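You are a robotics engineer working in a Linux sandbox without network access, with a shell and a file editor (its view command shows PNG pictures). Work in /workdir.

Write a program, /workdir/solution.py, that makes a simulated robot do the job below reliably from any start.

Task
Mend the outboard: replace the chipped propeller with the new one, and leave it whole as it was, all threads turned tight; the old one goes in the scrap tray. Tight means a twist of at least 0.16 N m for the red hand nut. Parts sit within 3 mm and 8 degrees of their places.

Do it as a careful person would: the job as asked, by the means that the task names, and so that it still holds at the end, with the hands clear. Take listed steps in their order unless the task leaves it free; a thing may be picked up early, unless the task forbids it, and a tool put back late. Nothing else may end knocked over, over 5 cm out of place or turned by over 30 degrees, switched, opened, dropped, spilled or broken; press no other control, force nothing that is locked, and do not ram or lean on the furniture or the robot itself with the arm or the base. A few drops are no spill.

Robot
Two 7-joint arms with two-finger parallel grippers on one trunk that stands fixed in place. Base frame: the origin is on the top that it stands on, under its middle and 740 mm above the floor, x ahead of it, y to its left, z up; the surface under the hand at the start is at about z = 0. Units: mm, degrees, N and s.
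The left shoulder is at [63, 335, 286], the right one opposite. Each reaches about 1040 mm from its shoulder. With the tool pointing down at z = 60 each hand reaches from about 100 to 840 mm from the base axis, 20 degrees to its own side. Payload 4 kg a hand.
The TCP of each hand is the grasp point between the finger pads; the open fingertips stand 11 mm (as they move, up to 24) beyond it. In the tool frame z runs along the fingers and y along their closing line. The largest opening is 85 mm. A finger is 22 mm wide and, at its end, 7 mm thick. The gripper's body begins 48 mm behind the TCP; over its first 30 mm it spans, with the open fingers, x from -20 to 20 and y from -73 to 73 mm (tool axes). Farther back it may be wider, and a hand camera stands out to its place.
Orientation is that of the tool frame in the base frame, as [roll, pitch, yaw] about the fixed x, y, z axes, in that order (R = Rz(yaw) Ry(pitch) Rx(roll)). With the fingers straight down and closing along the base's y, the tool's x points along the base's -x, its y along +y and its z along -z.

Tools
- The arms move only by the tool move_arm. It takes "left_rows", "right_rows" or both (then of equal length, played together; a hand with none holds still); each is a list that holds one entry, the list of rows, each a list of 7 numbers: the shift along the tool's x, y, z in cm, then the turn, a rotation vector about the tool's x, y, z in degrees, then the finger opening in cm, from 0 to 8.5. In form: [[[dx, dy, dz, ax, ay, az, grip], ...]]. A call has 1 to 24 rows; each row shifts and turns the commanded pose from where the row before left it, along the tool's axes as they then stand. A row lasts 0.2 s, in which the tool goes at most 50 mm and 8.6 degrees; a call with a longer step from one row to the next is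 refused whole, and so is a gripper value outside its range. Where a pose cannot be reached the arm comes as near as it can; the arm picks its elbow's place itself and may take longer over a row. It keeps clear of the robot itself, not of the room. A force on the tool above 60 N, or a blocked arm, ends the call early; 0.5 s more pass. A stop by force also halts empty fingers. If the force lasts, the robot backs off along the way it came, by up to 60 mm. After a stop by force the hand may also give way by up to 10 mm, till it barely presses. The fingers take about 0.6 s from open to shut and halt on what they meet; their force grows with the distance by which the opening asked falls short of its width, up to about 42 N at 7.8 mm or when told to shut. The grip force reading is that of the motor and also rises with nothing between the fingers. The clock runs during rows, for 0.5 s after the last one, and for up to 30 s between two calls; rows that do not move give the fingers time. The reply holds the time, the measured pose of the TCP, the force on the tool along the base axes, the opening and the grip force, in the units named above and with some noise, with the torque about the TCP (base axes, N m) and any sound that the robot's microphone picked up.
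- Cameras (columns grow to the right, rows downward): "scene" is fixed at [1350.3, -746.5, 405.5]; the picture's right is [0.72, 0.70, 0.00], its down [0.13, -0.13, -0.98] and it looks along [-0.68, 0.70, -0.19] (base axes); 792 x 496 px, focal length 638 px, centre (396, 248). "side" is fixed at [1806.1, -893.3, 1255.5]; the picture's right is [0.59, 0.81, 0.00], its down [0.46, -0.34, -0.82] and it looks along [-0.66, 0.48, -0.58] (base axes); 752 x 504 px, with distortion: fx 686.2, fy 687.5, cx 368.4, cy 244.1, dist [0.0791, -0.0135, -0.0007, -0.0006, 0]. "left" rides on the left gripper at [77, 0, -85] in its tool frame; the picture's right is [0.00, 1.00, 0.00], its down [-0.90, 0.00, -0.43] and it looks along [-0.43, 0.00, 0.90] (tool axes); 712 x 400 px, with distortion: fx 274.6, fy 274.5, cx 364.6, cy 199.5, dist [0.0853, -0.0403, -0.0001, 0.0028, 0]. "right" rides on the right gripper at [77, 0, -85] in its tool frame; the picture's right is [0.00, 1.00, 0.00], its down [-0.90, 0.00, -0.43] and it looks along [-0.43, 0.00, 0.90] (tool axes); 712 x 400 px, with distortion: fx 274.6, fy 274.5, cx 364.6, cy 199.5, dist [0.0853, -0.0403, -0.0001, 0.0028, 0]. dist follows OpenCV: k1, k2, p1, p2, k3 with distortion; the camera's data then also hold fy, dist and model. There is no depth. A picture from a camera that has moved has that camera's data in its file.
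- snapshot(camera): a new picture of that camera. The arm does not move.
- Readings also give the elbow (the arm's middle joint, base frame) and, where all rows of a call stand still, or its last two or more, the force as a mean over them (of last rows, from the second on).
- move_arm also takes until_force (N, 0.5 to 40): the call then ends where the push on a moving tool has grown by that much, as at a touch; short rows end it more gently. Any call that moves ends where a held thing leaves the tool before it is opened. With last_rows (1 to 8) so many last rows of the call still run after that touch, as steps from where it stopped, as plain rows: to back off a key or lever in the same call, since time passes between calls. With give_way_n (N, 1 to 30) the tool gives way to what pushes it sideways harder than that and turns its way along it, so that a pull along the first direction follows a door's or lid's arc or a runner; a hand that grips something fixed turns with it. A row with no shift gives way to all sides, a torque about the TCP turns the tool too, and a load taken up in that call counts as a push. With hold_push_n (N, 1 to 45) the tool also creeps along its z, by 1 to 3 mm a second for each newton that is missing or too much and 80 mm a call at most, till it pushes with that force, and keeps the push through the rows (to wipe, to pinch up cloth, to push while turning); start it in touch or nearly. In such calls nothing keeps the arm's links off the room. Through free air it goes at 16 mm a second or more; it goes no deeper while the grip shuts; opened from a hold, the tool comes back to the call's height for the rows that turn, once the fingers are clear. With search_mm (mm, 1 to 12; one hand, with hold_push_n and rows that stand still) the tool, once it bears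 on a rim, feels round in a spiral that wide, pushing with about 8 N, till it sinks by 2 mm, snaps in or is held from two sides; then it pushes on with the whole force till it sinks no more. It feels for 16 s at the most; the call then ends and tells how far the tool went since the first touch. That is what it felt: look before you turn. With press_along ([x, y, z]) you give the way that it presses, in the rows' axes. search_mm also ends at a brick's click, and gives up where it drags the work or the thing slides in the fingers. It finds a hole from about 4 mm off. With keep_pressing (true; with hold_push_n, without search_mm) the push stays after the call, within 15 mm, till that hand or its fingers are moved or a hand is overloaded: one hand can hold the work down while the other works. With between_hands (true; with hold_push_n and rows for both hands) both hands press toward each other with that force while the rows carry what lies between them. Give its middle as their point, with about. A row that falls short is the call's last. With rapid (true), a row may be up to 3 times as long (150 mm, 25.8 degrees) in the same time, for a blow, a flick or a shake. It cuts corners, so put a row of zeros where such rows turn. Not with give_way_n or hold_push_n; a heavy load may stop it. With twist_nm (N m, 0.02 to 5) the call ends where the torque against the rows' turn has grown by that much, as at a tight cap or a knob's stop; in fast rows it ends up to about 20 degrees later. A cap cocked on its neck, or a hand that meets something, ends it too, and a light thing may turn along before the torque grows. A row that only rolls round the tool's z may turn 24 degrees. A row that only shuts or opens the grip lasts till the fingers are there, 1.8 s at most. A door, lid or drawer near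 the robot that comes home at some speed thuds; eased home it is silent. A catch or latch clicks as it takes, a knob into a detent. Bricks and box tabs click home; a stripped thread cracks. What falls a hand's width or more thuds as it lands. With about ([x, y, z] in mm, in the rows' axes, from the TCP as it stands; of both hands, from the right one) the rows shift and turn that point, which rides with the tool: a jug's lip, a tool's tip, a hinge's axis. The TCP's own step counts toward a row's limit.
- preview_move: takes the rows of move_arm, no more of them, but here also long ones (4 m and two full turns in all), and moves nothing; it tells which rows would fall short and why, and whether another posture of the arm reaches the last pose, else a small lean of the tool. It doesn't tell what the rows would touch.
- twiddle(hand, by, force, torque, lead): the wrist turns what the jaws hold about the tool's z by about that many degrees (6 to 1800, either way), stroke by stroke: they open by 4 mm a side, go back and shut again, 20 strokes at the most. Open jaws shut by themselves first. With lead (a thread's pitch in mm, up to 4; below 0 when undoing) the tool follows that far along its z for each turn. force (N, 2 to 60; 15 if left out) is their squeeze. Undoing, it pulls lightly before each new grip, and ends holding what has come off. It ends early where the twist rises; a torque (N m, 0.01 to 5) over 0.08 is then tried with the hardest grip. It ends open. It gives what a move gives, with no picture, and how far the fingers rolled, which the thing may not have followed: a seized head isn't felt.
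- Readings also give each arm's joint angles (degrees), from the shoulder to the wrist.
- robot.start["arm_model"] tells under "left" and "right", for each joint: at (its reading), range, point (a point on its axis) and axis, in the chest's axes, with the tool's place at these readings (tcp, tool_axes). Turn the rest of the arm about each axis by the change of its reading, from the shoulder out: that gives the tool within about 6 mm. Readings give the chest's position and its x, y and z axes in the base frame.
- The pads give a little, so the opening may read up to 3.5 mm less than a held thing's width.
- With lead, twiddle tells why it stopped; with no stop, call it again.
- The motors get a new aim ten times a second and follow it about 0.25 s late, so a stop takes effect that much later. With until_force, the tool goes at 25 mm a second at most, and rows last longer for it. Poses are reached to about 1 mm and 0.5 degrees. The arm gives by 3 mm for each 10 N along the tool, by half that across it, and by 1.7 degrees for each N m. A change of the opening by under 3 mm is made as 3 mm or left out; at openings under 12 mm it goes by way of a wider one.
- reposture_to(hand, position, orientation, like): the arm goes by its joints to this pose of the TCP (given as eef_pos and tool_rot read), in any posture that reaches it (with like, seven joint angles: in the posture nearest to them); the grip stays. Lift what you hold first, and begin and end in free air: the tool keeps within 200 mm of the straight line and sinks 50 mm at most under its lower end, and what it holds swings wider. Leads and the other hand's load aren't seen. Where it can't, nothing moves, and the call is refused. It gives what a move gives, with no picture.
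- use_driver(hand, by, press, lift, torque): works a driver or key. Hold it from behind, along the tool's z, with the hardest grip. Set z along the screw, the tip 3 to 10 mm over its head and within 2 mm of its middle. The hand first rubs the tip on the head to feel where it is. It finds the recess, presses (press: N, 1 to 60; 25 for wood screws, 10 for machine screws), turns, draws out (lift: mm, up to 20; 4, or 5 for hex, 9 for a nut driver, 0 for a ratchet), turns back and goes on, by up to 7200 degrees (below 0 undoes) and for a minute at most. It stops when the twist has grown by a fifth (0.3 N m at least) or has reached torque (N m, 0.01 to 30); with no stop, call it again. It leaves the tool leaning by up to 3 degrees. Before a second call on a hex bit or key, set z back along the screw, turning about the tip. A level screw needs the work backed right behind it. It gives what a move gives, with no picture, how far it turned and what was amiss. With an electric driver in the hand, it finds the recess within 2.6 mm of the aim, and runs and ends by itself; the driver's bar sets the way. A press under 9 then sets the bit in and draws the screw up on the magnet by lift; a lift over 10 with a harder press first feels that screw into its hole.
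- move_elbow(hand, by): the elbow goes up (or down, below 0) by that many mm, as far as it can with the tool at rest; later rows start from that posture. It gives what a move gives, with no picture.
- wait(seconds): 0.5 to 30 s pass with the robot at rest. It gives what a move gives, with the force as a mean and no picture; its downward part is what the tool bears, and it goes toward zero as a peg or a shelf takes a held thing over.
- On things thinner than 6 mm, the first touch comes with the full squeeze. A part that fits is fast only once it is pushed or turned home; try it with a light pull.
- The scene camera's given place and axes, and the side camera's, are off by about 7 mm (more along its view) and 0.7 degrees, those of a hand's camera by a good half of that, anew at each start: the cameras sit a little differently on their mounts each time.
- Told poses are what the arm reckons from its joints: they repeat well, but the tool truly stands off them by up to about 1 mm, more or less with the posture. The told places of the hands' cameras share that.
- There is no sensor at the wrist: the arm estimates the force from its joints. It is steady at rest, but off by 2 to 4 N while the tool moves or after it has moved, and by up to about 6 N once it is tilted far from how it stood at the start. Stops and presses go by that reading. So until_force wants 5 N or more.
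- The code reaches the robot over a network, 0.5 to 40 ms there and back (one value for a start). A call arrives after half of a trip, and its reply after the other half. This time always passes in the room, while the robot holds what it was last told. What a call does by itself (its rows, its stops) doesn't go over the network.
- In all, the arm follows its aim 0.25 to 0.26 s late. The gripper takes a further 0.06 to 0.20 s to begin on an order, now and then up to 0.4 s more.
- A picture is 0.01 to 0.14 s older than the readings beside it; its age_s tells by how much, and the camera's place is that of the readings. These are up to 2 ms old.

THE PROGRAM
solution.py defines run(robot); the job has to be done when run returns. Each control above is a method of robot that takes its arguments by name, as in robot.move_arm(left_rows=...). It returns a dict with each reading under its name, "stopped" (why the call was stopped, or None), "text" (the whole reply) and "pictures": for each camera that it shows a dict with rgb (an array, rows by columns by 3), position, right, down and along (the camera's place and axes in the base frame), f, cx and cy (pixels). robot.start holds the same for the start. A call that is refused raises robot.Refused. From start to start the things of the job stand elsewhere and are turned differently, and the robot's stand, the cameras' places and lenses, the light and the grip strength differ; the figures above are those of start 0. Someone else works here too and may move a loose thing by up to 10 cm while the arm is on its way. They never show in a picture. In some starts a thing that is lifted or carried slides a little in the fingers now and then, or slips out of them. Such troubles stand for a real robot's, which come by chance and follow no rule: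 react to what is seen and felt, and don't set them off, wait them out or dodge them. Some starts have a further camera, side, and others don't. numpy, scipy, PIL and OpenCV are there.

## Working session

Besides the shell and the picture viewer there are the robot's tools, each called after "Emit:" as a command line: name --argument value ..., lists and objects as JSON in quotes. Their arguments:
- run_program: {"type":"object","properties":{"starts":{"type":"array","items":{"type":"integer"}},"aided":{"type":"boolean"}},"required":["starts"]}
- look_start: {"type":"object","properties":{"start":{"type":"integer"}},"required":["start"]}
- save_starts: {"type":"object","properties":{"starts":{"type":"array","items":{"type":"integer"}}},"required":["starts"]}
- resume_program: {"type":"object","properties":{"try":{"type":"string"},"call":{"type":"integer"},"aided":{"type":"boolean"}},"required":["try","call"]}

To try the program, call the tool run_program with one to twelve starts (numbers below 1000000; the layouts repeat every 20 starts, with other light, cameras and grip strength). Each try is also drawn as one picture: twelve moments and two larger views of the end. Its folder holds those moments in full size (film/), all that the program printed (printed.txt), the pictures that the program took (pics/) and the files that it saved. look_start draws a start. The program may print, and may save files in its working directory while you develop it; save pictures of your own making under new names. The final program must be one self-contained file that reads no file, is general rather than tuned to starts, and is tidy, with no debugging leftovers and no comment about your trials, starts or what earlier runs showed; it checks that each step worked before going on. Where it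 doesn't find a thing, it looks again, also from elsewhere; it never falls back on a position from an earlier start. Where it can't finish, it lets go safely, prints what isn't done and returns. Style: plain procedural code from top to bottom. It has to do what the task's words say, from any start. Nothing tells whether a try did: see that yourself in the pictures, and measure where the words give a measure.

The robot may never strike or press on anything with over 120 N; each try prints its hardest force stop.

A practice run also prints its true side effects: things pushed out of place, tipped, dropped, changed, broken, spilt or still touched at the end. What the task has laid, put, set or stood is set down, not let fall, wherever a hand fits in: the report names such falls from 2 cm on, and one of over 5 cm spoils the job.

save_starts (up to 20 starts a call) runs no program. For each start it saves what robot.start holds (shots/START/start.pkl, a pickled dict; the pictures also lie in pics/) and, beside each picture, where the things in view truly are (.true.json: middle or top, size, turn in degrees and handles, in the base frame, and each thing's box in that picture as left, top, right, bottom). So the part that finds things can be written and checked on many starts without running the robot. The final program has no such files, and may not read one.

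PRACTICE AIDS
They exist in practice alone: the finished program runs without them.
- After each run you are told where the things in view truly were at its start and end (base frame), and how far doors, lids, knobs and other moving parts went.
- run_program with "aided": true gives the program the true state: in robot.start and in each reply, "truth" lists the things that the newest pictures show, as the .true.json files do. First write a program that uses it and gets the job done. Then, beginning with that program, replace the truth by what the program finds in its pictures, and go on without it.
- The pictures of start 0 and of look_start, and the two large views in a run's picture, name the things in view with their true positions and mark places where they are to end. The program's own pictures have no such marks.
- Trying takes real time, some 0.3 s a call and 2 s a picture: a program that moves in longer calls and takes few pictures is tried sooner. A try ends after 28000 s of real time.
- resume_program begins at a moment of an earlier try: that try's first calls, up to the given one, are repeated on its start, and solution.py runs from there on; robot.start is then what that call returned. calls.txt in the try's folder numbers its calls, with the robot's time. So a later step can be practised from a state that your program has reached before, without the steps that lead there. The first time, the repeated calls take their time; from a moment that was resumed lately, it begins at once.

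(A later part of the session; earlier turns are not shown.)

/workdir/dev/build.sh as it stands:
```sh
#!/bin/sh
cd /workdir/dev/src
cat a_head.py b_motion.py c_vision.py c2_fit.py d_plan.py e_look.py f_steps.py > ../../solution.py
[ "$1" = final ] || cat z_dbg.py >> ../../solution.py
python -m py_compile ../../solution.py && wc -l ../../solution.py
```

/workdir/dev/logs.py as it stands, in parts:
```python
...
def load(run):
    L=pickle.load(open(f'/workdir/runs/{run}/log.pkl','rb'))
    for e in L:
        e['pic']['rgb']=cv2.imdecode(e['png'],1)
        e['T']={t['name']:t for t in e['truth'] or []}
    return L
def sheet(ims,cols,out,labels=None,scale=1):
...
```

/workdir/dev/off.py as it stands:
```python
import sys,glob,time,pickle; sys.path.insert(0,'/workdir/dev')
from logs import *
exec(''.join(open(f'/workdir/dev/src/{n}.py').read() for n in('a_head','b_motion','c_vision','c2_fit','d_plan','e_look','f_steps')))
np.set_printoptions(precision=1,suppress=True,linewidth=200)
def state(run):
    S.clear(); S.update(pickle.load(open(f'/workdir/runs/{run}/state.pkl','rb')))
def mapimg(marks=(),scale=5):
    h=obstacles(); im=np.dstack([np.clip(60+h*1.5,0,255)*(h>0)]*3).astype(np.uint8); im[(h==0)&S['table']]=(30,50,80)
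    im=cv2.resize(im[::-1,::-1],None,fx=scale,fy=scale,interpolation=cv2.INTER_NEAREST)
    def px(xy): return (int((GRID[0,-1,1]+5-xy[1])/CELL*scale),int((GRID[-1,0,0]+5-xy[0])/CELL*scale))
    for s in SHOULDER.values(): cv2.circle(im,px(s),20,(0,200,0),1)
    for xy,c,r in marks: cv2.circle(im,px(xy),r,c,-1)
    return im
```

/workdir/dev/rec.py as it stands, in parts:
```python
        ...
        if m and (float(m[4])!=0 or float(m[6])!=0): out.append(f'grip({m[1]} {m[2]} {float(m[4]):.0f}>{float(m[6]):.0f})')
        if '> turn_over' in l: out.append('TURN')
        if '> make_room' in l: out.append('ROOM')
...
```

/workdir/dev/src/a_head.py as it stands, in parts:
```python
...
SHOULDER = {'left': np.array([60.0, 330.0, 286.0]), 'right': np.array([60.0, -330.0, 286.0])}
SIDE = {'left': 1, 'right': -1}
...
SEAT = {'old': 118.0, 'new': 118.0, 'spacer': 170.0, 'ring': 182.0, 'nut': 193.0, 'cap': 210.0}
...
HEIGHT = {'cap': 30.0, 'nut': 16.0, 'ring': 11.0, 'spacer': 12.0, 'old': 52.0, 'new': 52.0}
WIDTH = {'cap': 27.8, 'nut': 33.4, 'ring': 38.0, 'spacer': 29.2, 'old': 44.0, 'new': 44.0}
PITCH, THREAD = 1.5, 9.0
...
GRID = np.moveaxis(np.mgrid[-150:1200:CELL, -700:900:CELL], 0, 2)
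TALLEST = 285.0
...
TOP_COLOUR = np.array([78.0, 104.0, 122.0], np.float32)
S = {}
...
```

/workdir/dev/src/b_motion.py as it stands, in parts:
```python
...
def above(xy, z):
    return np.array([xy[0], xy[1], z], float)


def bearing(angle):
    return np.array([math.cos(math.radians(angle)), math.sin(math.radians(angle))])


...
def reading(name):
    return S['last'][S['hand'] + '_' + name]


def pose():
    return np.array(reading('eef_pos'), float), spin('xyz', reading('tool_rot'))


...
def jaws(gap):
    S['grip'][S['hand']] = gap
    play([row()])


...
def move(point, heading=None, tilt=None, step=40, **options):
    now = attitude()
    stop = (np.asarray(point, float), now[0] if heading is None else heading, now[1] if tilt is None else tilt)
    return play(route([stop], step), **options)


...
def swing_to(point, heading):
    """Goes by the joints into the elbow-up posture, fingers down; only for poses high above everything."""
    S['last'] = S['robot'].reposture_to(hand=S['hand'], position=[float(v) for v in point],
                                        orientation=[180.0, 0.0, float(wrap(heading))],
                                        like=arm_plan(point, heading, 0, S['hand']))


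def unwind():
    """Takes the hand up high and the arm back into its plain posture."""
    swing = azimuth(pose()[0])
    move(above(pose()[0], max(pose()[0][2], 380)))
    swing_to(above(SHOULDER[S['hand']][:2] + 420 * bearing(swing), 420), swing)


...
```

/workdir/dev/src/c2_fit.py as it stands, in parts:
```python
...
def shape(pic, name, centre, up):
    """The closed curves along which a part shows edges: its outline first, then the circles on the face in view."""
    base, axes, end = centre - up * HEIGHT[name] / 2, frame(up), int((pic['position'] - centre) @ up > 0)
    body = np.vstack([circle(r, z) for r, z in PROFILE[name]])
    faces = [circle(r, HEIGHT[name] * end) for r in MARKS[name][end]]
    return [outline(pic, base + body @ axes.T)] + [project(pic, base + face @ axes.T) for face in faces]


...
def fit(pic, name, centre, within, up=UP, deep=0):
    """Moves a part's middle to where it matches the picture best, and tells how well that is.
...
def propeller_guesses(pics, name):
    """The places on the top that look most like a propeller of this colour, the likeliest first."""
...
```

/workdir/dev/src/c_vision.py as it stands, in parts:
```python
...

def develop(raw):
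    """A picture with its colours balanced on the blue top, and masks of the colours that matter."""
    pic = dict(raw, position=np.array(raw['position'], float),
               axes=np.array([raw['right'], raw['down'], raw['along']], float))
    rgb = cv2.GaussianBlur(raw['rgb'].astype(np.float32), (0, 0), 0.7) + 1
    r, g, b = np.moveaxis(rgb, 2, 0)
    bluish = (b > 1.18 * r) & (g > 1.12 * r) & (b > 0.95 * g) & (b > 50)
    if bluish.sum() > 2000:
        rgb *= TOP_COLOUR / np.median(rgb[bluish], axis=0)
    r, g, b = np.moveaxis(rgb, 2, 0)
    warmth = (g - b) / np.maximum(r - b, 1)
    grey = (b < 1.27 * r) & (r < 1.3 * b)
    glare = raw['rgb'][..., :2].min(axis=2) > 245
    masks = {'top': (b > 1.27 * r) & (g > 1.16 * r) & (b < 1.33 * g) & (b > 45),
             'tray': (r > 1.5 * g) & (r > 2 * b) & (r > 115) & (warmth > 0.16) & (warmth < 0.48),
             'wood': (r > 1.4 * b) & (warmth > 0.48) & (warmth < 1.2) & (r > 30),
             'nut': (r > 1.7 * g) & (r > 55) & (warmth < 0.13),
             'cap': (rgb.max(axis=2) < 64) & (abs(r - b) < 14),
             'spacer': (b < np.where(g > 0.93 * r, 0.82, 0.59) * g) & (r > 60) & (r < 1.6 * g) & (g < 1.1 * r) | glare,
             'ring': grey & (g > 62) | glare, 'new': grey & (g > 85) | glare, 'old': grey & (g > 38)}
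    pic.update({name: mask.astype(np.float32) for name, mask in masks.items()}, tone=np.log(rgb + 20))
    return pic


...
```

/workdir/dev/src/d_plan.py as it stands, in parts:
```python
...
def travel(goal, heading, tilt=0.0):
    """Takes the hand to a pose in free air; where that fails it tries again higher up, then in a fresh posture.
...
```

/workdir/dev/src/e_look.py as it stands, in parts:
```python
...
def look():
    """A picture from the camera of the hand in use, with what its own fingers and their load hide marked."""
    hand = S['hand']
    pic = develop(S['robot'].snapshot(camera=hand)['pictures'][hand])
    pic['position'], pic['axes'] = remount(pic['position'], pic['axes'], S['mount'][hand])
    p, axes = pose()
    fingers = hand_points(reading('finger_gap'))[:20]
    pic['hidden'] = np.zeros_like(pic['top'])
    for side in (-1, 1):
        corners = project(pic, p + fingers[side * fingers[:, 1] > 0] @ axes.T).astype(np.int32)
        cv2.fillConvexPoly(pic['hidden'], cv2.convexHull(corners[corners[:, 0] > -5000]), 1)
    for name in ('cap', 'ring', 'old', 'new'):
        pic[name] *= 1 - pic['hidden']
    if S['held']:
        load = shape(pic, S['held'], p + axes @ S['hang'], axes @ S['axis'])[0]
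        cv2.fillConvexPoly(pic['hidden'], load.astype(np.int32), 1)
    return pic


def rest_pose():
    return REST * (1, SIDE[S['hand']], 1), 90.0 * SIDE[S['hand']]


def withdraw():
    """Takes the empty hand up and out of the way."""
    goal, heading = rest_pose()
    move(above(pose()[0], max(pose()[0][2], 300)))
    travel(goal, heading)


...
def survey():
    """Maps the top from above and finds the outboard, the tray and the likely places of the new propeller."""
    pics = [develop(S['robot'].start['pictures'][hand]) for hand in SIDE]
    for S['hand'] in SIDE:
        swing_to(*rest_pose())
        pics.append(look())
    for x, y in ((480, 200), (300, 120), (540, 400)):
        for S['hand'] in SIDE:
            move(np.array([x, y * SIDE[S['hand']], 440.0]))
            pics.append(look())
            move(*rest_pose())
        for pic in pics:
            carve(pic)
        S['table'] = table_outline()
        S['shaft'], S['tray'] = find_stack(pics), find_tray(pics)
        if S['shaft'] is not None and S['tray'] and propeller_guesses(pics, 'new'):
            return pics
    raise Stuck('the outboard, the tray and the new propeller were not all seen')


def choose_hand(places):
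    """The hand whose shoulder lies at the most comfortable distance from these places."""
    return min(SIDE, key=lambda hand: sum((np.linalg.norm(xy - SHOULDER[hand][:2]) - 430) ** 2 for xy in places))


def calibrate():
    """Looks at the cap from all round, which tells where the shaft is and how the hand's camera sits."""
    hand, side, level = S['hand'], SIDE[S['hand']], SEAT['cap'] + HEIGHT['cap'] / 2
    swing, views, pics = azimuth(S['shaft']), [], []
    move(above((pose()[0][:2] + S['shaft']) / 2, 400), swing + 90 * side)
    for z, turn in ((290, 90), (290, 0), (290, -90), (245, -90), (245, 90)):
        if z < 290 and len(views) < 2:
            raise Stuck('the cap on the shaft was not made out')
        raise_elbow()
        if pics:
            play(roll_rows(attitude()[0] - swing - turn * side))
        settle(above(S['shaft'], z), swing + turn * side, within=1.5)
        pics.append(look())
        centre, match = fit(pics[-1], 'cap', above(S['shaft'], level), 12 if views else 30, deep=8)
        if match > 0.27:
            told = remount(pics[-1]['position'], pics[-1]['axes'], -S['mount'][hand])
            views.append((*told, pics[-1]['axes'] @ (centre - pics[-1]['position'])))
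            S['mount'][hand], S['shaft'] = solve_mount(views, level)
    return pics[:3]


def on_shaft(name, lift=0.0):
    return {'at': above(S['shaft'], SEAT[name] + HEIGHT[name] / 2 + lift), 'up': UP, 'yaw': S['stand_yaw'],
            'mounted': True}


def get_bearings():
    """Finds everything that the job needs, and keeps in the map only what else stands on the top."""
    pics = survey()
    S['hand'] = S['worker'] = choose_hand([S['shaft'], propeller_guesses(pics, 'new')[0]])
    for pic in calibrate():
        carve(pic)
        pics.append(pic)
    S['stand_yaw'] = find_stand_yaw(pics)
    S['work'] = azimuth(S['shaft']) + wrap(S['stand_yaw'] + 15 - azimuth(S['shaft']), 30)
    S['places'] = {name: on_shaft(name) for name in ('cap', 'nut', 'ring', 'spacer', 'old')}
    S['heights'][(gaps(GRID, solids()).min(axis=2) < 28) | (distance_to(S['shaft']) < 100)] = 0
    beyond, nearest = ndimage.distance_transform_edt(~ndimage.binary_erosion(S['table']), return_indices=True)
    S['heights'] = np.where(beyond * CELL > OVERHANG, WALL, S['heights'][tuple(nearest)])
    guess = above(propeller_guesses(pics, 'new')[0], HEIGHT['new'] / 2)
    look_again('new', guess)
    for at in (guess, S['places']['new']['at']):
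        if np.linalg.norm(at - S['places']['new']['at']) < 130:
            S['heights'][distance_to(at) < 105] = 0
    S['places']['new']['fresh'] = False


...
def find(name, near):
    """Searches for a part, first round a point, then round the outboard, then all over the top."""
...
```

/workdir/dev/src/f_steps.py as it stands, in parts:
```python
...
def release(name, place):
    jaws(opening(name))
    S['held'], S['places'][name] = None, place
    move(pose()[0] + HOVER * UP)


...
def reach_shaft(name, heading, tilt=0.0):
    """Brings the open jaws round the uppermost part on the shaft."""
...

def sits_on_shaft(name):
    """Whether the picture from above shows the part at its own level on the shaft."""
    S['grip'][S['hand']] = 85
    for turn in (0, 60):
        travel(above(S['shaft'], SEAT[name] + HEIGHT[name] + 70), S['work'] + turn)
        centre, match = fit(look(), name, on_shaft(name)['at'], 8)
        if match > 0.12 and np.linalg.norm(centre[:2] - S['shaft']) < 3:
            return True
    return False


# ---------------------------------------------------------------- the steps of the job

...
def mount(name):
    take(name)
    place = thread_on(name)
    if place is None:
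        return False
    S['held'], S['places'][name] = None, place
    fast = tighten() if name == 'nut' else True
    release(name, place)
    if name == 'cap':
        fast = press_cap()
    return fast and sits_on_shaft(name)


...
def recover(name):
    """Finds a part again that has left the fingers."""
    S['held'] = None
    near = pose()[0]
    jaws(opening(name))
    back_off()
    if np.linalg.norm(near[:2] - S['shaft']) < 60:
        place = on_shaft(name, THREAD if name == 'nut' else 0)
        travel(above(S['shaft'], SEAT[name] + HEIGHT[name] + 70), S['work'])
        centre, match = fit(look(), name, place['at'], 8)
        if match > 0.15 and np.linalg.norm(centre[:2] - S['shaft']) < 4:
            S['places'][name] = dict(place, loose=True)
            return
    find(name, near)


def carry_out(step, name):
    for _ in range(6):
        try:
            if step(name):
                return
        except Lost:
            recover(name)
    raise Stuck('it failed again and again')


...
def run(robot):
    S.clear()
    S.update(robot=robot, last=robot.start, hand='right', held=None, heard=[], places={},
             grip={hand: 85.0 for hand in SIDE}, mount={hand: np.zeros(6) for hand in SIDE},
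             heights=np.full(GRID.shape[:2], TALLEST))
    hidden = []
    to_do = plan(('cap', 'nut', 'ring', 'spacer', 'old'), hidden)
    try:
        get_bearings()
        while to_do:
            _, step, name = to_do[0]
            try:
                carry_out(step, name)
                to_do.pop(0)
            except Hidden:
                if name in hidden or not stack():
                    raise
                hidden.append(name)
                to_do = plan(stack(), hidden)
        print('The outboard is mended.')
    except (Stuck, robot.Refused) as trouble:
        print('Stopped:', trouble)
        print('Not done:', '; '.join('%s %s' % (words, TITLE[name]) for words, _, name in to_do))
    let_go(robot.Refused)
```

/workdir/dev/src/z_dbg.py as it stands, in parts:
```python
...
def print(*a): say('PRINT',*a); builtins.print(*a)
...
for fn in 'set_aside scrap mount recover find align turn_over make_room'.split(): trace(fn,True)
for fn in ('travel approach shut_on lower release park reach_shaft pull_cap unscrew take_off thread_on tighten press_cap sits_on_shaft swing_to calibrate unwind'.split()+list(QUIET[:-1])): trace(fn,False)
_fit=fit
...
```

Emit:
save_starts --starts '[300,301,302,303,304,305,306,307,308,309,310,311,312,313,314,315,316,317,318,319]'

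```text
shots/300: start.pkl, pics/000_scene.true.json, pics/000_right.true.json, pics/000_left.true.json, pics/000_side.true.json
shots/301: start.pkl, pics/000_scene.true.json, pics/000_right.true.json, pics/000_left.true.json, pics/000_side.true.json
shots/302: start.pkl, pics/000_scene.true.json, pics/000_right.true.json, pics/000_left.true.json, pics/000_side.true.json
shots/303: start.pkl, pics/000_scene.true.json, pics/000_right.true.json, pics/000_left.true.json, pics/000_side.true.json
shots/304: start.pkl, pics/000_scene.true.json, pics/000_right.true.json, pics/000_left.true.json, pics/000_side.true.json
shots/305: start.pkl, pics/000_scene.true.json, pics/000_right.true.json, pics/000_left.true.json, pics/000_side.true.json
shots/306: start.pkl, pics/000_scene.true.json, pics/000_right.true.json, pics/000_left.true.json, pics/000_side.true.json
shots/307: start.pkl, pics/000_scene.true.json, pics/000_right.true.json, pics/000_left.true.json, pics/000_side.true.json
shots/308: start.pkl, pics/000_scene.true.json, pics/000_right.true.json, pics/000_left.true.json, pics/000_side.true.json
shots/309: start.pkl, pics/000_scene.true.json, pics/000_right.true.json, pics/000_left.true.json, pics/000_side.true.json
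shots/310: start.pkl, pics/000_scene.true.json, pics/000_right.true.json, pics/000_left.true.json, pics/000_side.true.json
shots/311: start.pkl, pics/000_scene.true.json, pics/000_right.true.json, pics/000_left.true.json, pics/000_side.true.json
shots/312: start.pkl, pics/000_scene.true.json, pics/000_right.true.json, pics/000_left.true.json, pics/000_side.true.json
shots/313: start.pkl, pics/000_scene.true.json, pics/000_right.true.json, pics/000_left.true.json, pics/000_side.true.json
shots/314: start.pkl, pics/000_scene.true.json, pics/000_right.true.json, pics/000_left.true.json, pics/000_side.true.json
shots/315: start.pkl, pics/000_scene.true.json, pics/000_right.true.json, pics/000_left.true.json, pics/000_side.true.json
shots/316: start.pkl, pics/000_scene.true.json, pics/000_right.true.json, pics/000_left.true.json, pics/000_side.true.json
shots/317: start.pkl, pics/000_scene.true.json, pics/000_right.true.json, pics/000_left.true.json, pics/000_side.true.json
shots/318: start.pkl, pics/000_scene.true.json, pics/000_right.true.json, pics/000_left.true.json, pics/000_side.true.json
shots/319: start.pkl, pics/000_scene.true.json, pics/000_right.true.json, pics/000_left.true.json, pics/000_side.true.json
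```

```bash
cd /workdir; ls shots/300 shots/300/pics | head -30; ls runs/033_start113/pics | head -8; du -sh shots runs; df -h /workdir | tail -1
```

```text
shots/300:
pics
start.pkl

shots/300/pics:
000_left.json
000_left.png
000_left.true.json
000_right.json
000_right.png
000_right.true.json
000_scene.json
000_scene.png
000_scene.true.json
000_side.json
000_side.png
000_side.true.json
000_left.json
000_left.png
000_right.json
000_right.png
000_scene.json
000_scene.png
000_side.json
000_side.png
234M	shots
4.7G	runs
/dev/vda        252G  6.4G   75G   8% /
```

Emit:
save_starts --starts '[320,321,322,323,324,325,326,327,328,329,330,331,332,333,334,335,336,337,338,339]'

```text
shots/320: start.pkl, pics/000_scene.true.json, pics/000_right.true.json, pics/000_left.true.json, pics/000_side.true.json
shots/321: start.pkl, pics/000_scene.true.json, pics/000_right.true.json, pics/000_left.true.json, pics/000_side.true.json
shots/322: start.pkl, pics/000_scene.true.json, pics/000_right.true.json, pics/000_left.true.json, pics/000_side.true.json
shots/323: start.pkl, pics/000_scene.true.json, pics/000_right.true.json, pics/000_left.true.json, pics/000_side.true.json
shots/324: start.pkl, pics/000_scene.true.json, pics/000_right.true.json, pics/000_left.true.json, pics/000_side.true.json
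shots/325: start.pkl, pics/000_scene.true.json, pics/000_right.true.json, pics/000_left.true.json, pics/000_side.true.json
shots/326: start.pkl, pics/000_scene.true.json, pics/000_right.true.json, pics/000_left.true.json, pics/000_side.true.json
shots/327: start.pkl, pics/000_scene.true.json, pics/000_right.true.json, pics/000_left.true.json, pics/000_side.true.json
shots/328: start.pkl, pics/000_scene.true.json, pics/000_right.true.json, pics/000_left.true.json, pics/000_side.true.json
shots/329: start.pkl, pics/000_scene.true.json, pics/000_right.true.json, pics/000_left.true.json, pics/000_side.true.json
shots/330: start.pkl, pics/000_scene.true.json, pics/000_right.true.json, pics/000_left.true.json, pics/000_side.true.json
shots/331: start.pkl, pics/000_scene.true.json, pics/000_right.true.json, pics/000_left.true.json, pics/000_side.true.json
shots/332: start.pkl, pics/000_scene.true.json, pics/000_right.true.json, pics/000_left.true.json, pics/000_side.true.json
shots/333: start.pkl, pics/000_scene.true.json, pics/000_right.true.json, pics/000_left.true.json, pics/000_side.true.json
shots/334: start.pkl, pics/000_scene.true.json, pics/000_right.true.json, pics/000_left.true.json, pics/000_side.true.json
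shots/335: start.pkl, pics/000_scene.true.json, pics/000_right.true.json, pics/000_left.true.json, pics/000_side.true.json
shots/336: start.pkl, pics/000_scene.true.json, pics/000_right.true.json, pics/000_left.true.json, pics/000_side.true.json
shots/337: start.pkl, pics/000_scene.true.json, pics/000_right.true.json, pics/000_left.true.json, pics/000_side.true.json
shots/338: start.pkl, pics/000_scene.true.json, pics/000_right.true.json, pics/000_left.true.json, pics/000_side.true.json
shots/339: start.pkl, pics/000_scene.true.json, pics/000_right.true.json, pics/000_left.true.json, pics/000_side.true.json
```

Emit:
save_starts --starts '[340,341,342,343,344,345,346,347,348,349,350,351,352,353,354,355,356,357,358,359]'

```text
shots/340: start.pkl, pics/000_scene.true.json, pics/000_right.true.json, pics/000_left.true.json, pics/000_side.true.json
shots/341: start.pkl, pics/000_scene.true.json, pics/000_right.true.json, pics/000_left.true.json, pics/000_side.true.json
shots/342: start.pkl, pics/000_scene.true.json, pics/000_right.true.json, pics/000_left.true.json, pics/000_side.true.json
shots/343: start.pkl, pics/000_scene.true.json, pics/000_right.true.json, pics/000_left.true.json, pics/000_side.true.json
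shots/344: start.pkl, pics/000_scene.true.json, pics/000_right.true.json, pics/000_left.true.json, pics/000_side.true.json
shots/345: start.pkl, pics/000_scene.true.json, pics/000_right.true.json, pics/000_left.true.json, pics/000_side.true.json
shots/346: start.pkl, pics/000_scene.true.json, pics/000_right.true.json, pics/000_left.true.json, pics/000_side.true.json
shots/347: start.pkl, pics/000_scene.true.json, pics/000_right.true.json, pics/000_left.true.json, pics/000_side.true.json
shots/348: start.pkl, pics/000_scene.true.json, pics/000_right.true.json, pics/000_left.true.json, pics/000_side.true.json
shots/349: start.pkl, pics/000_scene.true.json, pics/000_right.true.json, pics/000_left.true.json, pics/000_side.true.json
shots/350: start.pkl, pics/000_scene.true.json, pics/000_right.true.json, pics/000_left.true.json, pics/000_side.true.json
shots/351: start.pkl, pics/000_scene.true.json, pics/000_right.true.json, pics/000_left.true.json, pics/000_side.true.json
shots/352: start.pkl, pics/000_scene.true.json, pics/000_right.true.json, pics/000_left.true.json, pics/000_side.true.json
shots/353: start.pkl, pics/000_scene.true.json, pics/000_right.true.json, pics/000_left.true.json, pics/000_side.true.json
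shots/354: start.pkl, pics/000_scene.true.json, pics/000_right.true.json, pics/000_left.true.json, pics/000_side.true.json
shots/355: start.pkl, pics/000_scene.true.json, pics/000_right.true.json, pics/000_left.true.json, pics/000_side.true.json
shots/356: start.pkl, pics/000_scene.true.json, pics/000_right.true.json, pics/000_left.true.json, pics/000_side.true.json
shots/357: start.pkl, pics/000_scene.true.json, pics/000_right.true.json, pics/000_left.true.json, pics/000_side.true.json
shots/358: start.pkl, pics/000_scene.true.json, pics/000_right.true.json, pics/000_left.true.json, pics/000_side.true.json
shots/359: start.pkl, pics/000_scene.true.json, pics/000_right.true.json, pics/000_left.true.json, pics/000_side.true.json
```

```bash
cd /workdir && cat > dev/t32.py <<'E'
import glob,cv2,numpy as np,re,sys
sys.path.insert(0,'dev'); from logs import sheet
F={}
for f in glob.glob('shots/*/pics/000_left.png')+glob.glob('runs/*/pics/000_left.png'):
    if '032_' in f: continue
    n=int(re.search(r'(\d+)/pics',f)[1]); F.setdefault(n,f)
rows=[]
for n,f in sorted(F.items()):
    for cam in('left','right'):
        raw=cv2.imread(f.replace('left',cam))[:,:,::-1]
        rgb=cv2.GaussianBlur(raw.astype(np.float32),(0,0),0.7)+1
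        r,g,b=np.moveaxis(rgb,2,0)
        bl=np.where((b>40)&(b>0.8*g),b/r,0)
        c=np.median(rgb[bl>np.percentile(bl,85)],axis=0)
        m=(abs(np.log(b/r*c[0]/c[2]))<0.1)&(abs(np.log(g/r*c[0]/c[1]))<0.08)&(b>0.5*c[2])
        c2=np.median(rgb[m],axis=0)
        inner=cv2.erode(m.astype(np.uint8),np.ones((5,5)))>0
        grain=(raw-rgb+1)[inner].std()
        gx=np.abs(cv2.Laplacian(cv2.GaussianBlur(rgb[...,1],(0,0),0.7),-1)); sharp=np.percentile(gx,99)/np.percentile(np.abs(cv2.Sobel(rgb[...,1],-1,1,0)),99)
        rows.append((n,cam,c[2]/c[0],c[2]/c[1],c2[1],m.mean(),grain,sharp,c2[2]/c2[0],raw))
print(len(F))
for k,name in((2,'b/r'),(3,'b/g'),(4,'g'),(5,'share'),(6,'grain'),(7,'sharp')):
    s=sorted(rows,key=lambda r:r[k]); print(name,'lo',[(r[0],r[1][0],round(float(r[k]),2)) for r in s[:6]],'med',round(float(s[len(s)//2][k]),2),'hi',[(r[0],r[1][0],round(float(r[k]),2)) for r in s[-6:]])
pick=[]
for k in(2,3,4,6,7):
    s=sorted(rows,key=lambda r:r[k]); pick+=[s[0],s[-1]]
s=sorted(rows,key=lambda r:r[5]); pick+=s[:2]
sheet([p[-1] for p in pick],4,'dev/m.png',[f'{p[0]} {p[1]}' for p in pick],0.5)
E
python dev/t32.py
```

```text
147
b/r lo [(113, 'l', 1.12), (18, 'r', 1.25), (312, 'r', 1.29), (325, 'r', 1.31), (19, 'l', 1.32), (44, 'r', 1.32)] med 1.53 hi [(15, 'l', 1.77), (307, 'l', 1.78), (42, 'r', 1.79), (71, 'l', 1.79), (117, 'l', 1.84), (337, 'r', 1.91)]
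b/g lo [(113, 'l', 1.01), (312, 'r', 1.03), (18, 'r', 1.04), (38, 'r', 1.05), (107, 'r', 1.06), (313, 'r', 1.06)] med 1.15 hi [(8, 'l', 1.27), (323, 'l', 1.27), (351, 'r', 1.27), (337, 'r', 1.3), (117, 'r', 1.31), (117, 'l', 1.31)]
g lo [(347, 'r', 76.97), (332, 'l', 77.55), (343, 'l', 78.01), (354, 'r', 81.04), (44, 'r', 82.21), (307, 'l', 83.95)] med 113.89 hi [(329, 'l', 158.83), (62, 'l', 159.74), (321, 'l', 161.15), (35, 'r', 162.46), (100, 'l', 163.85), (106, 'l', 183.41)]
share lo [(337, 'l', 0.13), (317, 'l', 0.14), (337, 'r', 0.14), (336, 'l', 0.14), (343, 'l', 0.16), (12, 'l', 0.18)] med 0.34 hi [(313, 'l', 0.43), (119, 'l', 0.43), (41, 'l', 0.44), (53, 'l', 0.45), (73, 'l', 0.45), (101, 'l', 0.46)]
grain lo [(60, 'r', 0.39), (5, 'l', 0.41), (81, 'l', 0.42), (71, 'l', 0.43), (307, 'r', 0.43), (22, 'r', 0.43)] med 0.69 hi [(110, 'r', 1.35), (67, 'l', 1.36), (350, 'r', 1.38), (338, 'r', 1.38), (310, 'r', 1.39), (37, 'r', 1.39)]
sharp lo [(8, 'l', 0.08), (341, 'r', 0.08), (333, 'r', 0.08), (319, 'l', 0.08), (16, 'l', 0.08), (345, 'l', 0.08)] med 0.1 hi [(103, 'r', 0.16), (102, 'r', 0.16), (111, 'r', 0.16), (80, 'r', 0.17), (351, 'r', 0.17), (7, 'r', 0.18)]
```

View /workdir/dev/m.png

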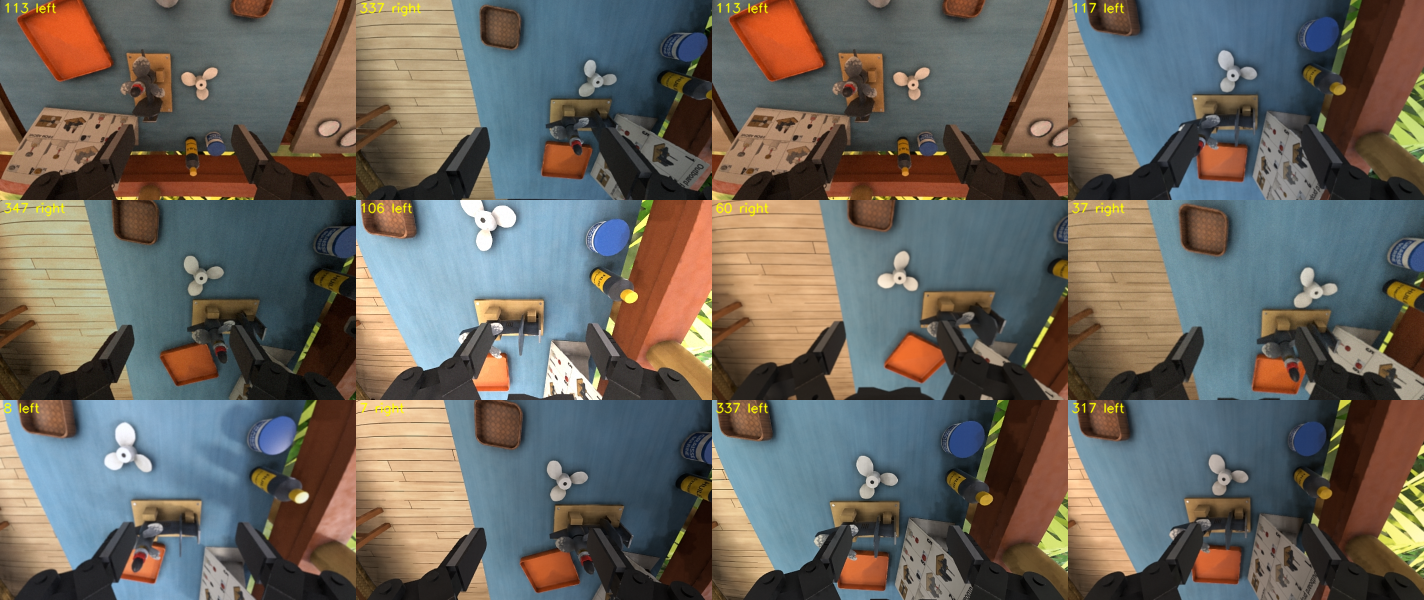

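```bash
cd /workdir && python - <<'E'
def sub(f,a,b):
    p='dev/src/'+f; s=open(p).read(); assert s.count(a)==1,(f,a,s.count(a)); open(p,'w').write(s.replace(a,b))
sub('c_vision.py','''def develop(raw):
''','''def colour_gains(raw):
    """The factors that undo a camera's colour cast, from a picture whose bluest part is the top."""
    rgb = cv2.GaussianBlur(raw['rgb'].astype(np.float32), (0, 0), 2) + 1
    r, g, b = np.moveaxis(rgb, 2, 0)
    blueness = b / r * ((b > 40) & (b > 0.8 * g))
    return TOP_COLOUR / np.median(rgb[blueness >= np.percentile(blueness, 80)], axis=0)


def develop(raw, gains):
''')
sub('c_vision.py',"    rgb = cv2.GaussianBlur(raw['rgb'].astype(np.float32), (0, 0), 0.7) + 1\n","    rgb = gains * (cv2.GaussianBlur(raw['rgb'].astype(np.float32), (0, 0), 0.7) + 1)\n")
sub('e_look.py',"develop(S['robot'].snapshot(camera=hand)['pictures'][hand])","develop(S['robot'].snapshot(camera=hand)['pictures'][hand], S['gains'][hand])")
sub('e_look.py',"develop(S['robot'].start['pictures'][hand]) for","develop(S['robot'].start['pictures'][hand], S['gains'][hand]) for")
sub('f_steps.py',"""             heights=np.full(GRID.shape[:2], TALLEST))""","""             gains={hand: colour_gains(robot.start['pictures'][hand]) for hand in SIDE},
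             heights=np.full(GRID.shape[:2], TALLEST))""")
sub('e_look.py','''    goal, heading = rest_pose()
    move(above(pose()[0], max(pose()[0][2], 300)))
    travel(goal, heading)
''','''    unwind()
    move(*rest_pose())
''')
sub('b_motion.py','''    swing_to(above(SHOULDER[S['hand']][:2] + 420 * bearing(swing), 420), swing)
''','''    with contextlib.suppress(S['robot'].Refused):
        swing_to(above(SHOULDER[S['hand']][:2] + 420 * bearing(swing), 420), swing)
''')
sub('e_look.py',"""    S['hand'] = S['worker'] = choose_hand([S['shaft'], propeller_guesses(pics, 'new')[0]])
""","""    guesses = propeller_guesses(pics, 'new')
    S['hand'] = S['worker'] = choose_hand([S['shaft'], guesses[0]])
""")
sub('e_look.py',"above(propeller_guesses(pics, 'new')[0], HEIGHT['new'] / 2)","above((propeller_guesses(pics, 'new') or guesses)[0], HEIGHT['new'] / 2)")
E
cat > dev/t33.py <<'E'
# cap match in calibration pictures and gain differences, with the two-stage balance
exec(open('/workdir/dev/off.py').read())
import re
from multiprocessing import Pool
def one(run):
    try: L=load(run)
    except Exception: return None
    out=[];dg=[]
    G={c:colour_gains({'rgb':cv2.imread(f'/workdir/runs/{run}/pics/000_{c}.png')[:,:,::-1]}) for c in('left','right')}
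    for e in L:
        if e['t']>80: break
        if not e['tag'].startswith('calibrate'): continue
        a=develop(e['pic'],G[e['cam']]); b=develop(e['pic'],np.ones(3,np.float32))
        T=e['T'].get('black cone cap')
        if not T: continue
        out.append((fit(a,'cap',np.array(T['centre'],float),12,deep=8)[1],fit(b,'cap',np.array(T['centre'],float),12,deep=8)[1],a['top'].mean(),b['top'].mean(),a['tone'].dtype))
    return run,out
runs={}
for r in sorted(glob.glob('/workdir/runs/0[23]*_start*')):
    n=r.split('/')[-1]
    if n[:3]>='022' and n[:3] not in('025','032'): runs[n.split('start')[1]]=n
with Pool(8) as p: R=[r for r in p.map(one,list(runs.values())) if r and r[1]]
R.sort(key=lambda r:min(o[0] for o in r[1]))
for run,out in R[:8]+[r for r in R if '113' in r[0]]: print(run,[(round(float(o[0]),2),round(float(o[1]),2)) for o in out],out[0][4])
print(len(R),'largest change of the top mask',sorted(((round(float(max(abs(o[2]-o[3]) for o in out)),3),run) for run,out in R),reverse=True)[:5])
E
nproc; time python dev/t33.py
```

```text
2
026_start37 [(0.36, 0.36), (0.4, 0.4), (0.41, 0.41), (0.45, 0.45), (0.33, 0.33)] float32
030_start60 [(0.34, 0.34), (0.37, 0.37), (0.41, 0.41), (0.37, 0.37), (0.34, 0.34)] float32
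030_start80 [(0.34, 0.34), (0.4, 0.4), (0.36, 0.36), (0.36, 0.36), (0.37, 0.37)] float32
029_start75 [(0.39, 0.39), (0.47, 0.47), (0.47, 0.47), (0.47, 0.47), (0.35, 0.35)] float32
023_start36 [(0.35, 0.35), (0.41, 0.41), (0.44, 0.44), (0.47, 0.47), (0.38, 0.38)] float32
030_start78 [(0.36, 0.36), (0.42, 0.42), (0.37, 0.37), (0.44, 0.44), (0.4, 0.4)] float32
024_start43 [(0.4, 0.4), (0.46, 0.46), (0.48, 0.48), (0.48, 0.48), (0.36, 0.36)] float32
027_start62 [(0.37, 0.37), (0.36, 0.36), (0.47, 0.47), (0.44, 0.44), (0.39, 0.39)] float32
033_start113 [(0.46, 0.1), (0.44, 0.1), (0.44, -0.0)] float32
68 largest change of the top mask [(0.49, '033_start113'), (0.006, '026_start24'), (0.004, '030_start64'), (0.001, '033_start110'), (0.001, '031_start108')]
real	0m49.797s
user	1m30.862s
sys	0m4.945s
```

```bash
cd /workdir && cat > dev/t34.py <<'E'
import glob,re,collections,math
D=collections.defaultdict(list)
for f in glob.glob('/workdir/runs/0[23]*/log.txt'):
    run=f.split('/')[-2]
    if run[:3]<'027': continue
    L=open(f).read().split('\n')
    for i,l in enumerate(L):
        m=re.match(r'\s+fit (\w+) \((\[.*?\]) (-?[\d.]+)\) T(\[.*?\])',l)
        if not m: continue
        nxt=next((x for x in L[i+1:i+30] if re.search(r'< (still_there|sits_on_shaft|calibrate|thread_on|recover|examine)',x)),'')
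        k=re.search(r'< (\w+)',nxt); k=k[1] if k else '?'
        err=math.dist(eval(m[2])[:2],eval(m[4])[:2])
        D[k,m[1],err<6].append((float(m[3]),run[:3]+'_'+run.split('start')[1]))
for k in sorted(D):
    v=sorted(D[k]); print(k,len(v),v[:4] if k[2] else v[::-1][:4])
E
python dev/t34.py
```

```text
('calibrate', 'cap', False) 17 [(0.48, '033_112'), (0.47, '030_81'), (0.47, '027_69'), (0.46, '030_64')]
('calibrate', 'cap', True) 211 [(0.1, '033_113'), (0.33, '029_60'), (0.34, '027_60'), (0.34, '030_60')]
('examine', 'new', False) 3 [(0.01, '030_80'), (0.0, '030_71'), (0.0, '027_67')]
('examine', 'nut', False) 3 [(0.0, '030_81'), (-0.0, '030_64'), (-0.0, '029_64')]
('examine', 'ring', False) 2 [(0.04, '030_79'), (0.03, '029_71')]
('examine', 'spacer', False) 2 [(0.0, '030_60'), (0.0, '027_60')]
('recover', 'old', True) 1 [(0.33, '027_60')]
('recover', 'ring', True) 1 [(0.33, '027_67')]
('recover', 'spacer', True) 1 [(0.47, '030_64')]
('sits_on_shaft', 'cap', False) 1 [(0.52, '030_79')]
('sits_on_shaft', 'cap', True) 31 [(0.43, '033_118'), (0.44, '030_78'), (0.44, '031_109'), (0.45, '030_81')]
('sits_on_shaft', 'new', False) 1 [(0.27, '027_69')]
('sits_on_shaft', 'new', True) 32 [(0.22, '031_106'), (0.23, '029_75'), (0.23, '031_108'), (0.25, '030_61')]
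('sits_on_shaft', 'nut', False) 1 [(0.23, '030_79')]
('sits_on_shaft', 'nut', True) 31 [(0.19, '027_69'), (0.21, '029_75'), (0.21, '030_78'), (0.21, '033_111')]
('sits_on_shaft', 'ring', True) 32 [(0.15, '033_107'), (0.18, '029_67'), (0.18, '030_78'), (0.18, '033_116')]
('sits_on_shaft', 'spacer', True) 32 [(0.27, '027_70'), (0.28, '033_114'), (0.29, '029_75'), (0.29, '030_78')]
('still_there', 'cap', False) 4 [(-0.0, '030_79'), (-0.0, '027_69'), (0.0, '027_61'), (0.0, '027_61')]
('still_there', 'cap', True) 160 [(0.21, '029_78'), (0.23, '030_61'), (0.24, '027_61'), (0.24, '027_61')]
('still_there', 'new', False) 6 [(0.56, '027_60'), (0.52, '027_67'), (0.46, '027_60'), (0.32, '027_67')]
('still_there', 'new', True) 90 [(0.34, '029_75'), (0.34, '029_75'), (0.35, '031_109'), (0.36, '027_60')]
('still_there', 'nut', False) 5 [(0.6, '030_79'), (0.57, '030_79'), (0.01, '029_74'), (0.0, '030_78')]
('still_there', 'nut', True) 119 [(0.21, '027_60'), (0.23, '027_70'), (0.24, '027_60'), (0.24, '027_60')]
('still_there', 'old', False) 5 [(0.47, '027_69'), (0.4, '030_60'), (0.38, '030_61'), (0.36, '030_61')]
('still_there', 'old', True) 48 [(0.3, '029_67'), (0.32, '029_67'), (0.32, '030_61'), (0.36, '029_67')]
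('still_there', 'ring', False) 10 [(0.59, '030_79'), (0.52, '030_79'), (0.52, '027_69'), (0.49, '029_75')]
('still_there', 'ring', True) 109 [(0.36, '029_75'), (0.39, '029_75'), (0.42, '030_60'), (0.42, '031_108')]
('still_there', 'spacer', False) 7 [(0.68, '027_69'), (0.65, '027_69'), (0.6, '030_78'), (0.58, '030_78')]
('still_there', 'spacer', True) 93 [(0.31, '030_61'), (0.32, '030_78'), (0.45, '030_80'), (0.46, '033_107')]
('thread_on', 'cap', False) 1 [(0.51, '030_79')]
('thread_on', 'cap', True) 31 [(0.45, '027_62'), (0.45, '027_70'), (0.46, '033_107'), (0.47, '030_78')]
('thread_on', 'new', False) 1 [(0.39, '027_69')]
('thread_on', 'new', True) 32 [(0.32, '033_112'), (0.34, '027_62'), (0.34, '031_109'), (0.35, '029_67')]
('thread_on', 'nut', False) 1 [(0.5, '030_79')]
('thread_on', 'nut', True) 31 [(0.41, '029_67'), (0.42, '030_71'), (0.42, '031_108'), (0.44, '031_106')]
('thread_on', 'ring', True) 32 [(0.19, '031_106'), (0.2, '033_112'), (0.21, '029_67'), (0.21, '033_114')]
('thread_on', 'spacer', True) 32 [(0.37, '033_117'), (0.38, '027_70'), (0.38, '029_67'), (0.38, '030_71')]
```

```bash
cd /workdir && python - <<'E'
def sub(f,a,b):
    p='dev/src/'+f; s=open(p).read(); assert s.count(a)==1,(f,a,s.count(a)); open(p,'w').write(s.replace(a,b))
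s=open('dev/src/f_steps.py').read()
a=s.index('def sits_on_shaft'); b=s.index('# ---------------------------------------------------------------- the steps of the job')
s=s[:a]+'''def seen_on_shaft(name):
    """Whether a picture from above shows the part at its place on the shaft."""
    S['grip'][S['hand']] = 85
    travel(above(S['shaft'], SEAT[name] + HEIGHT[name] + 70), S['work'])
    centre, match = fit(look(), name, S['places'][name]['at'], 8)
    return match > 0.15 and np.linalg.norm(centre[:2] - S['shaft']) < 3.5


def felt_on_shaft(name):
    """Whether the jaws meet the part at its place on the shaft."""
    reach_shaft(name, S['work'])
    jaws(0)
    gap = reading('finger_gap')
    release(name, S['places'][name])
    return abs(gap - WIDTH[name]) < 4


'''+s[b:]
a=s.index("    if np.linalg.norm(near[:2] - S['shaft']) < 60:"); b=s.index('def carry_out')
s=s[:a]+'''    S['places'][name] = dict(on_shaft(name, THREAD if name == 'nut' else 0), loose=True)
    if np.linalg.norm(near[:2] - S['shaft']) > 60 or not seen_on_shaft(name):
        find(name, near)


'''+s[b:]
open('dev/src/f_steps.py','w').write(s)
sub('f_steps.py',"return fast and sits_on_shaft(name)","return fast and (seen_on_shaft(name) or felt_on_shaft(name))")
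sub('e_look.py',"        if match > 0.27:\n            told","        if match > 0.2:\n            told")
p='dev/src/z_dbg.py'; s=open(p).read(); s=s.replace('press_cap sits_on_shaft','press_cap seen_on_shaft felt_on_shaft').replace("'sits_on_shaft'","'seen_on_shaft'"); open(p,'w').write(s)
E
sed -i "s/        if '> turn_over' in l/        if '< felt_on' in l: out.append(l.split('< ')[1].split('|')[0])\n        if '> turn_over' in l/" dev/rec.py; sed -i 's/sits_on_shaft/seen_on_shaft/' dev/t34.py; sh dev/build.sh
```

```text
1545 ../../solution.py
```

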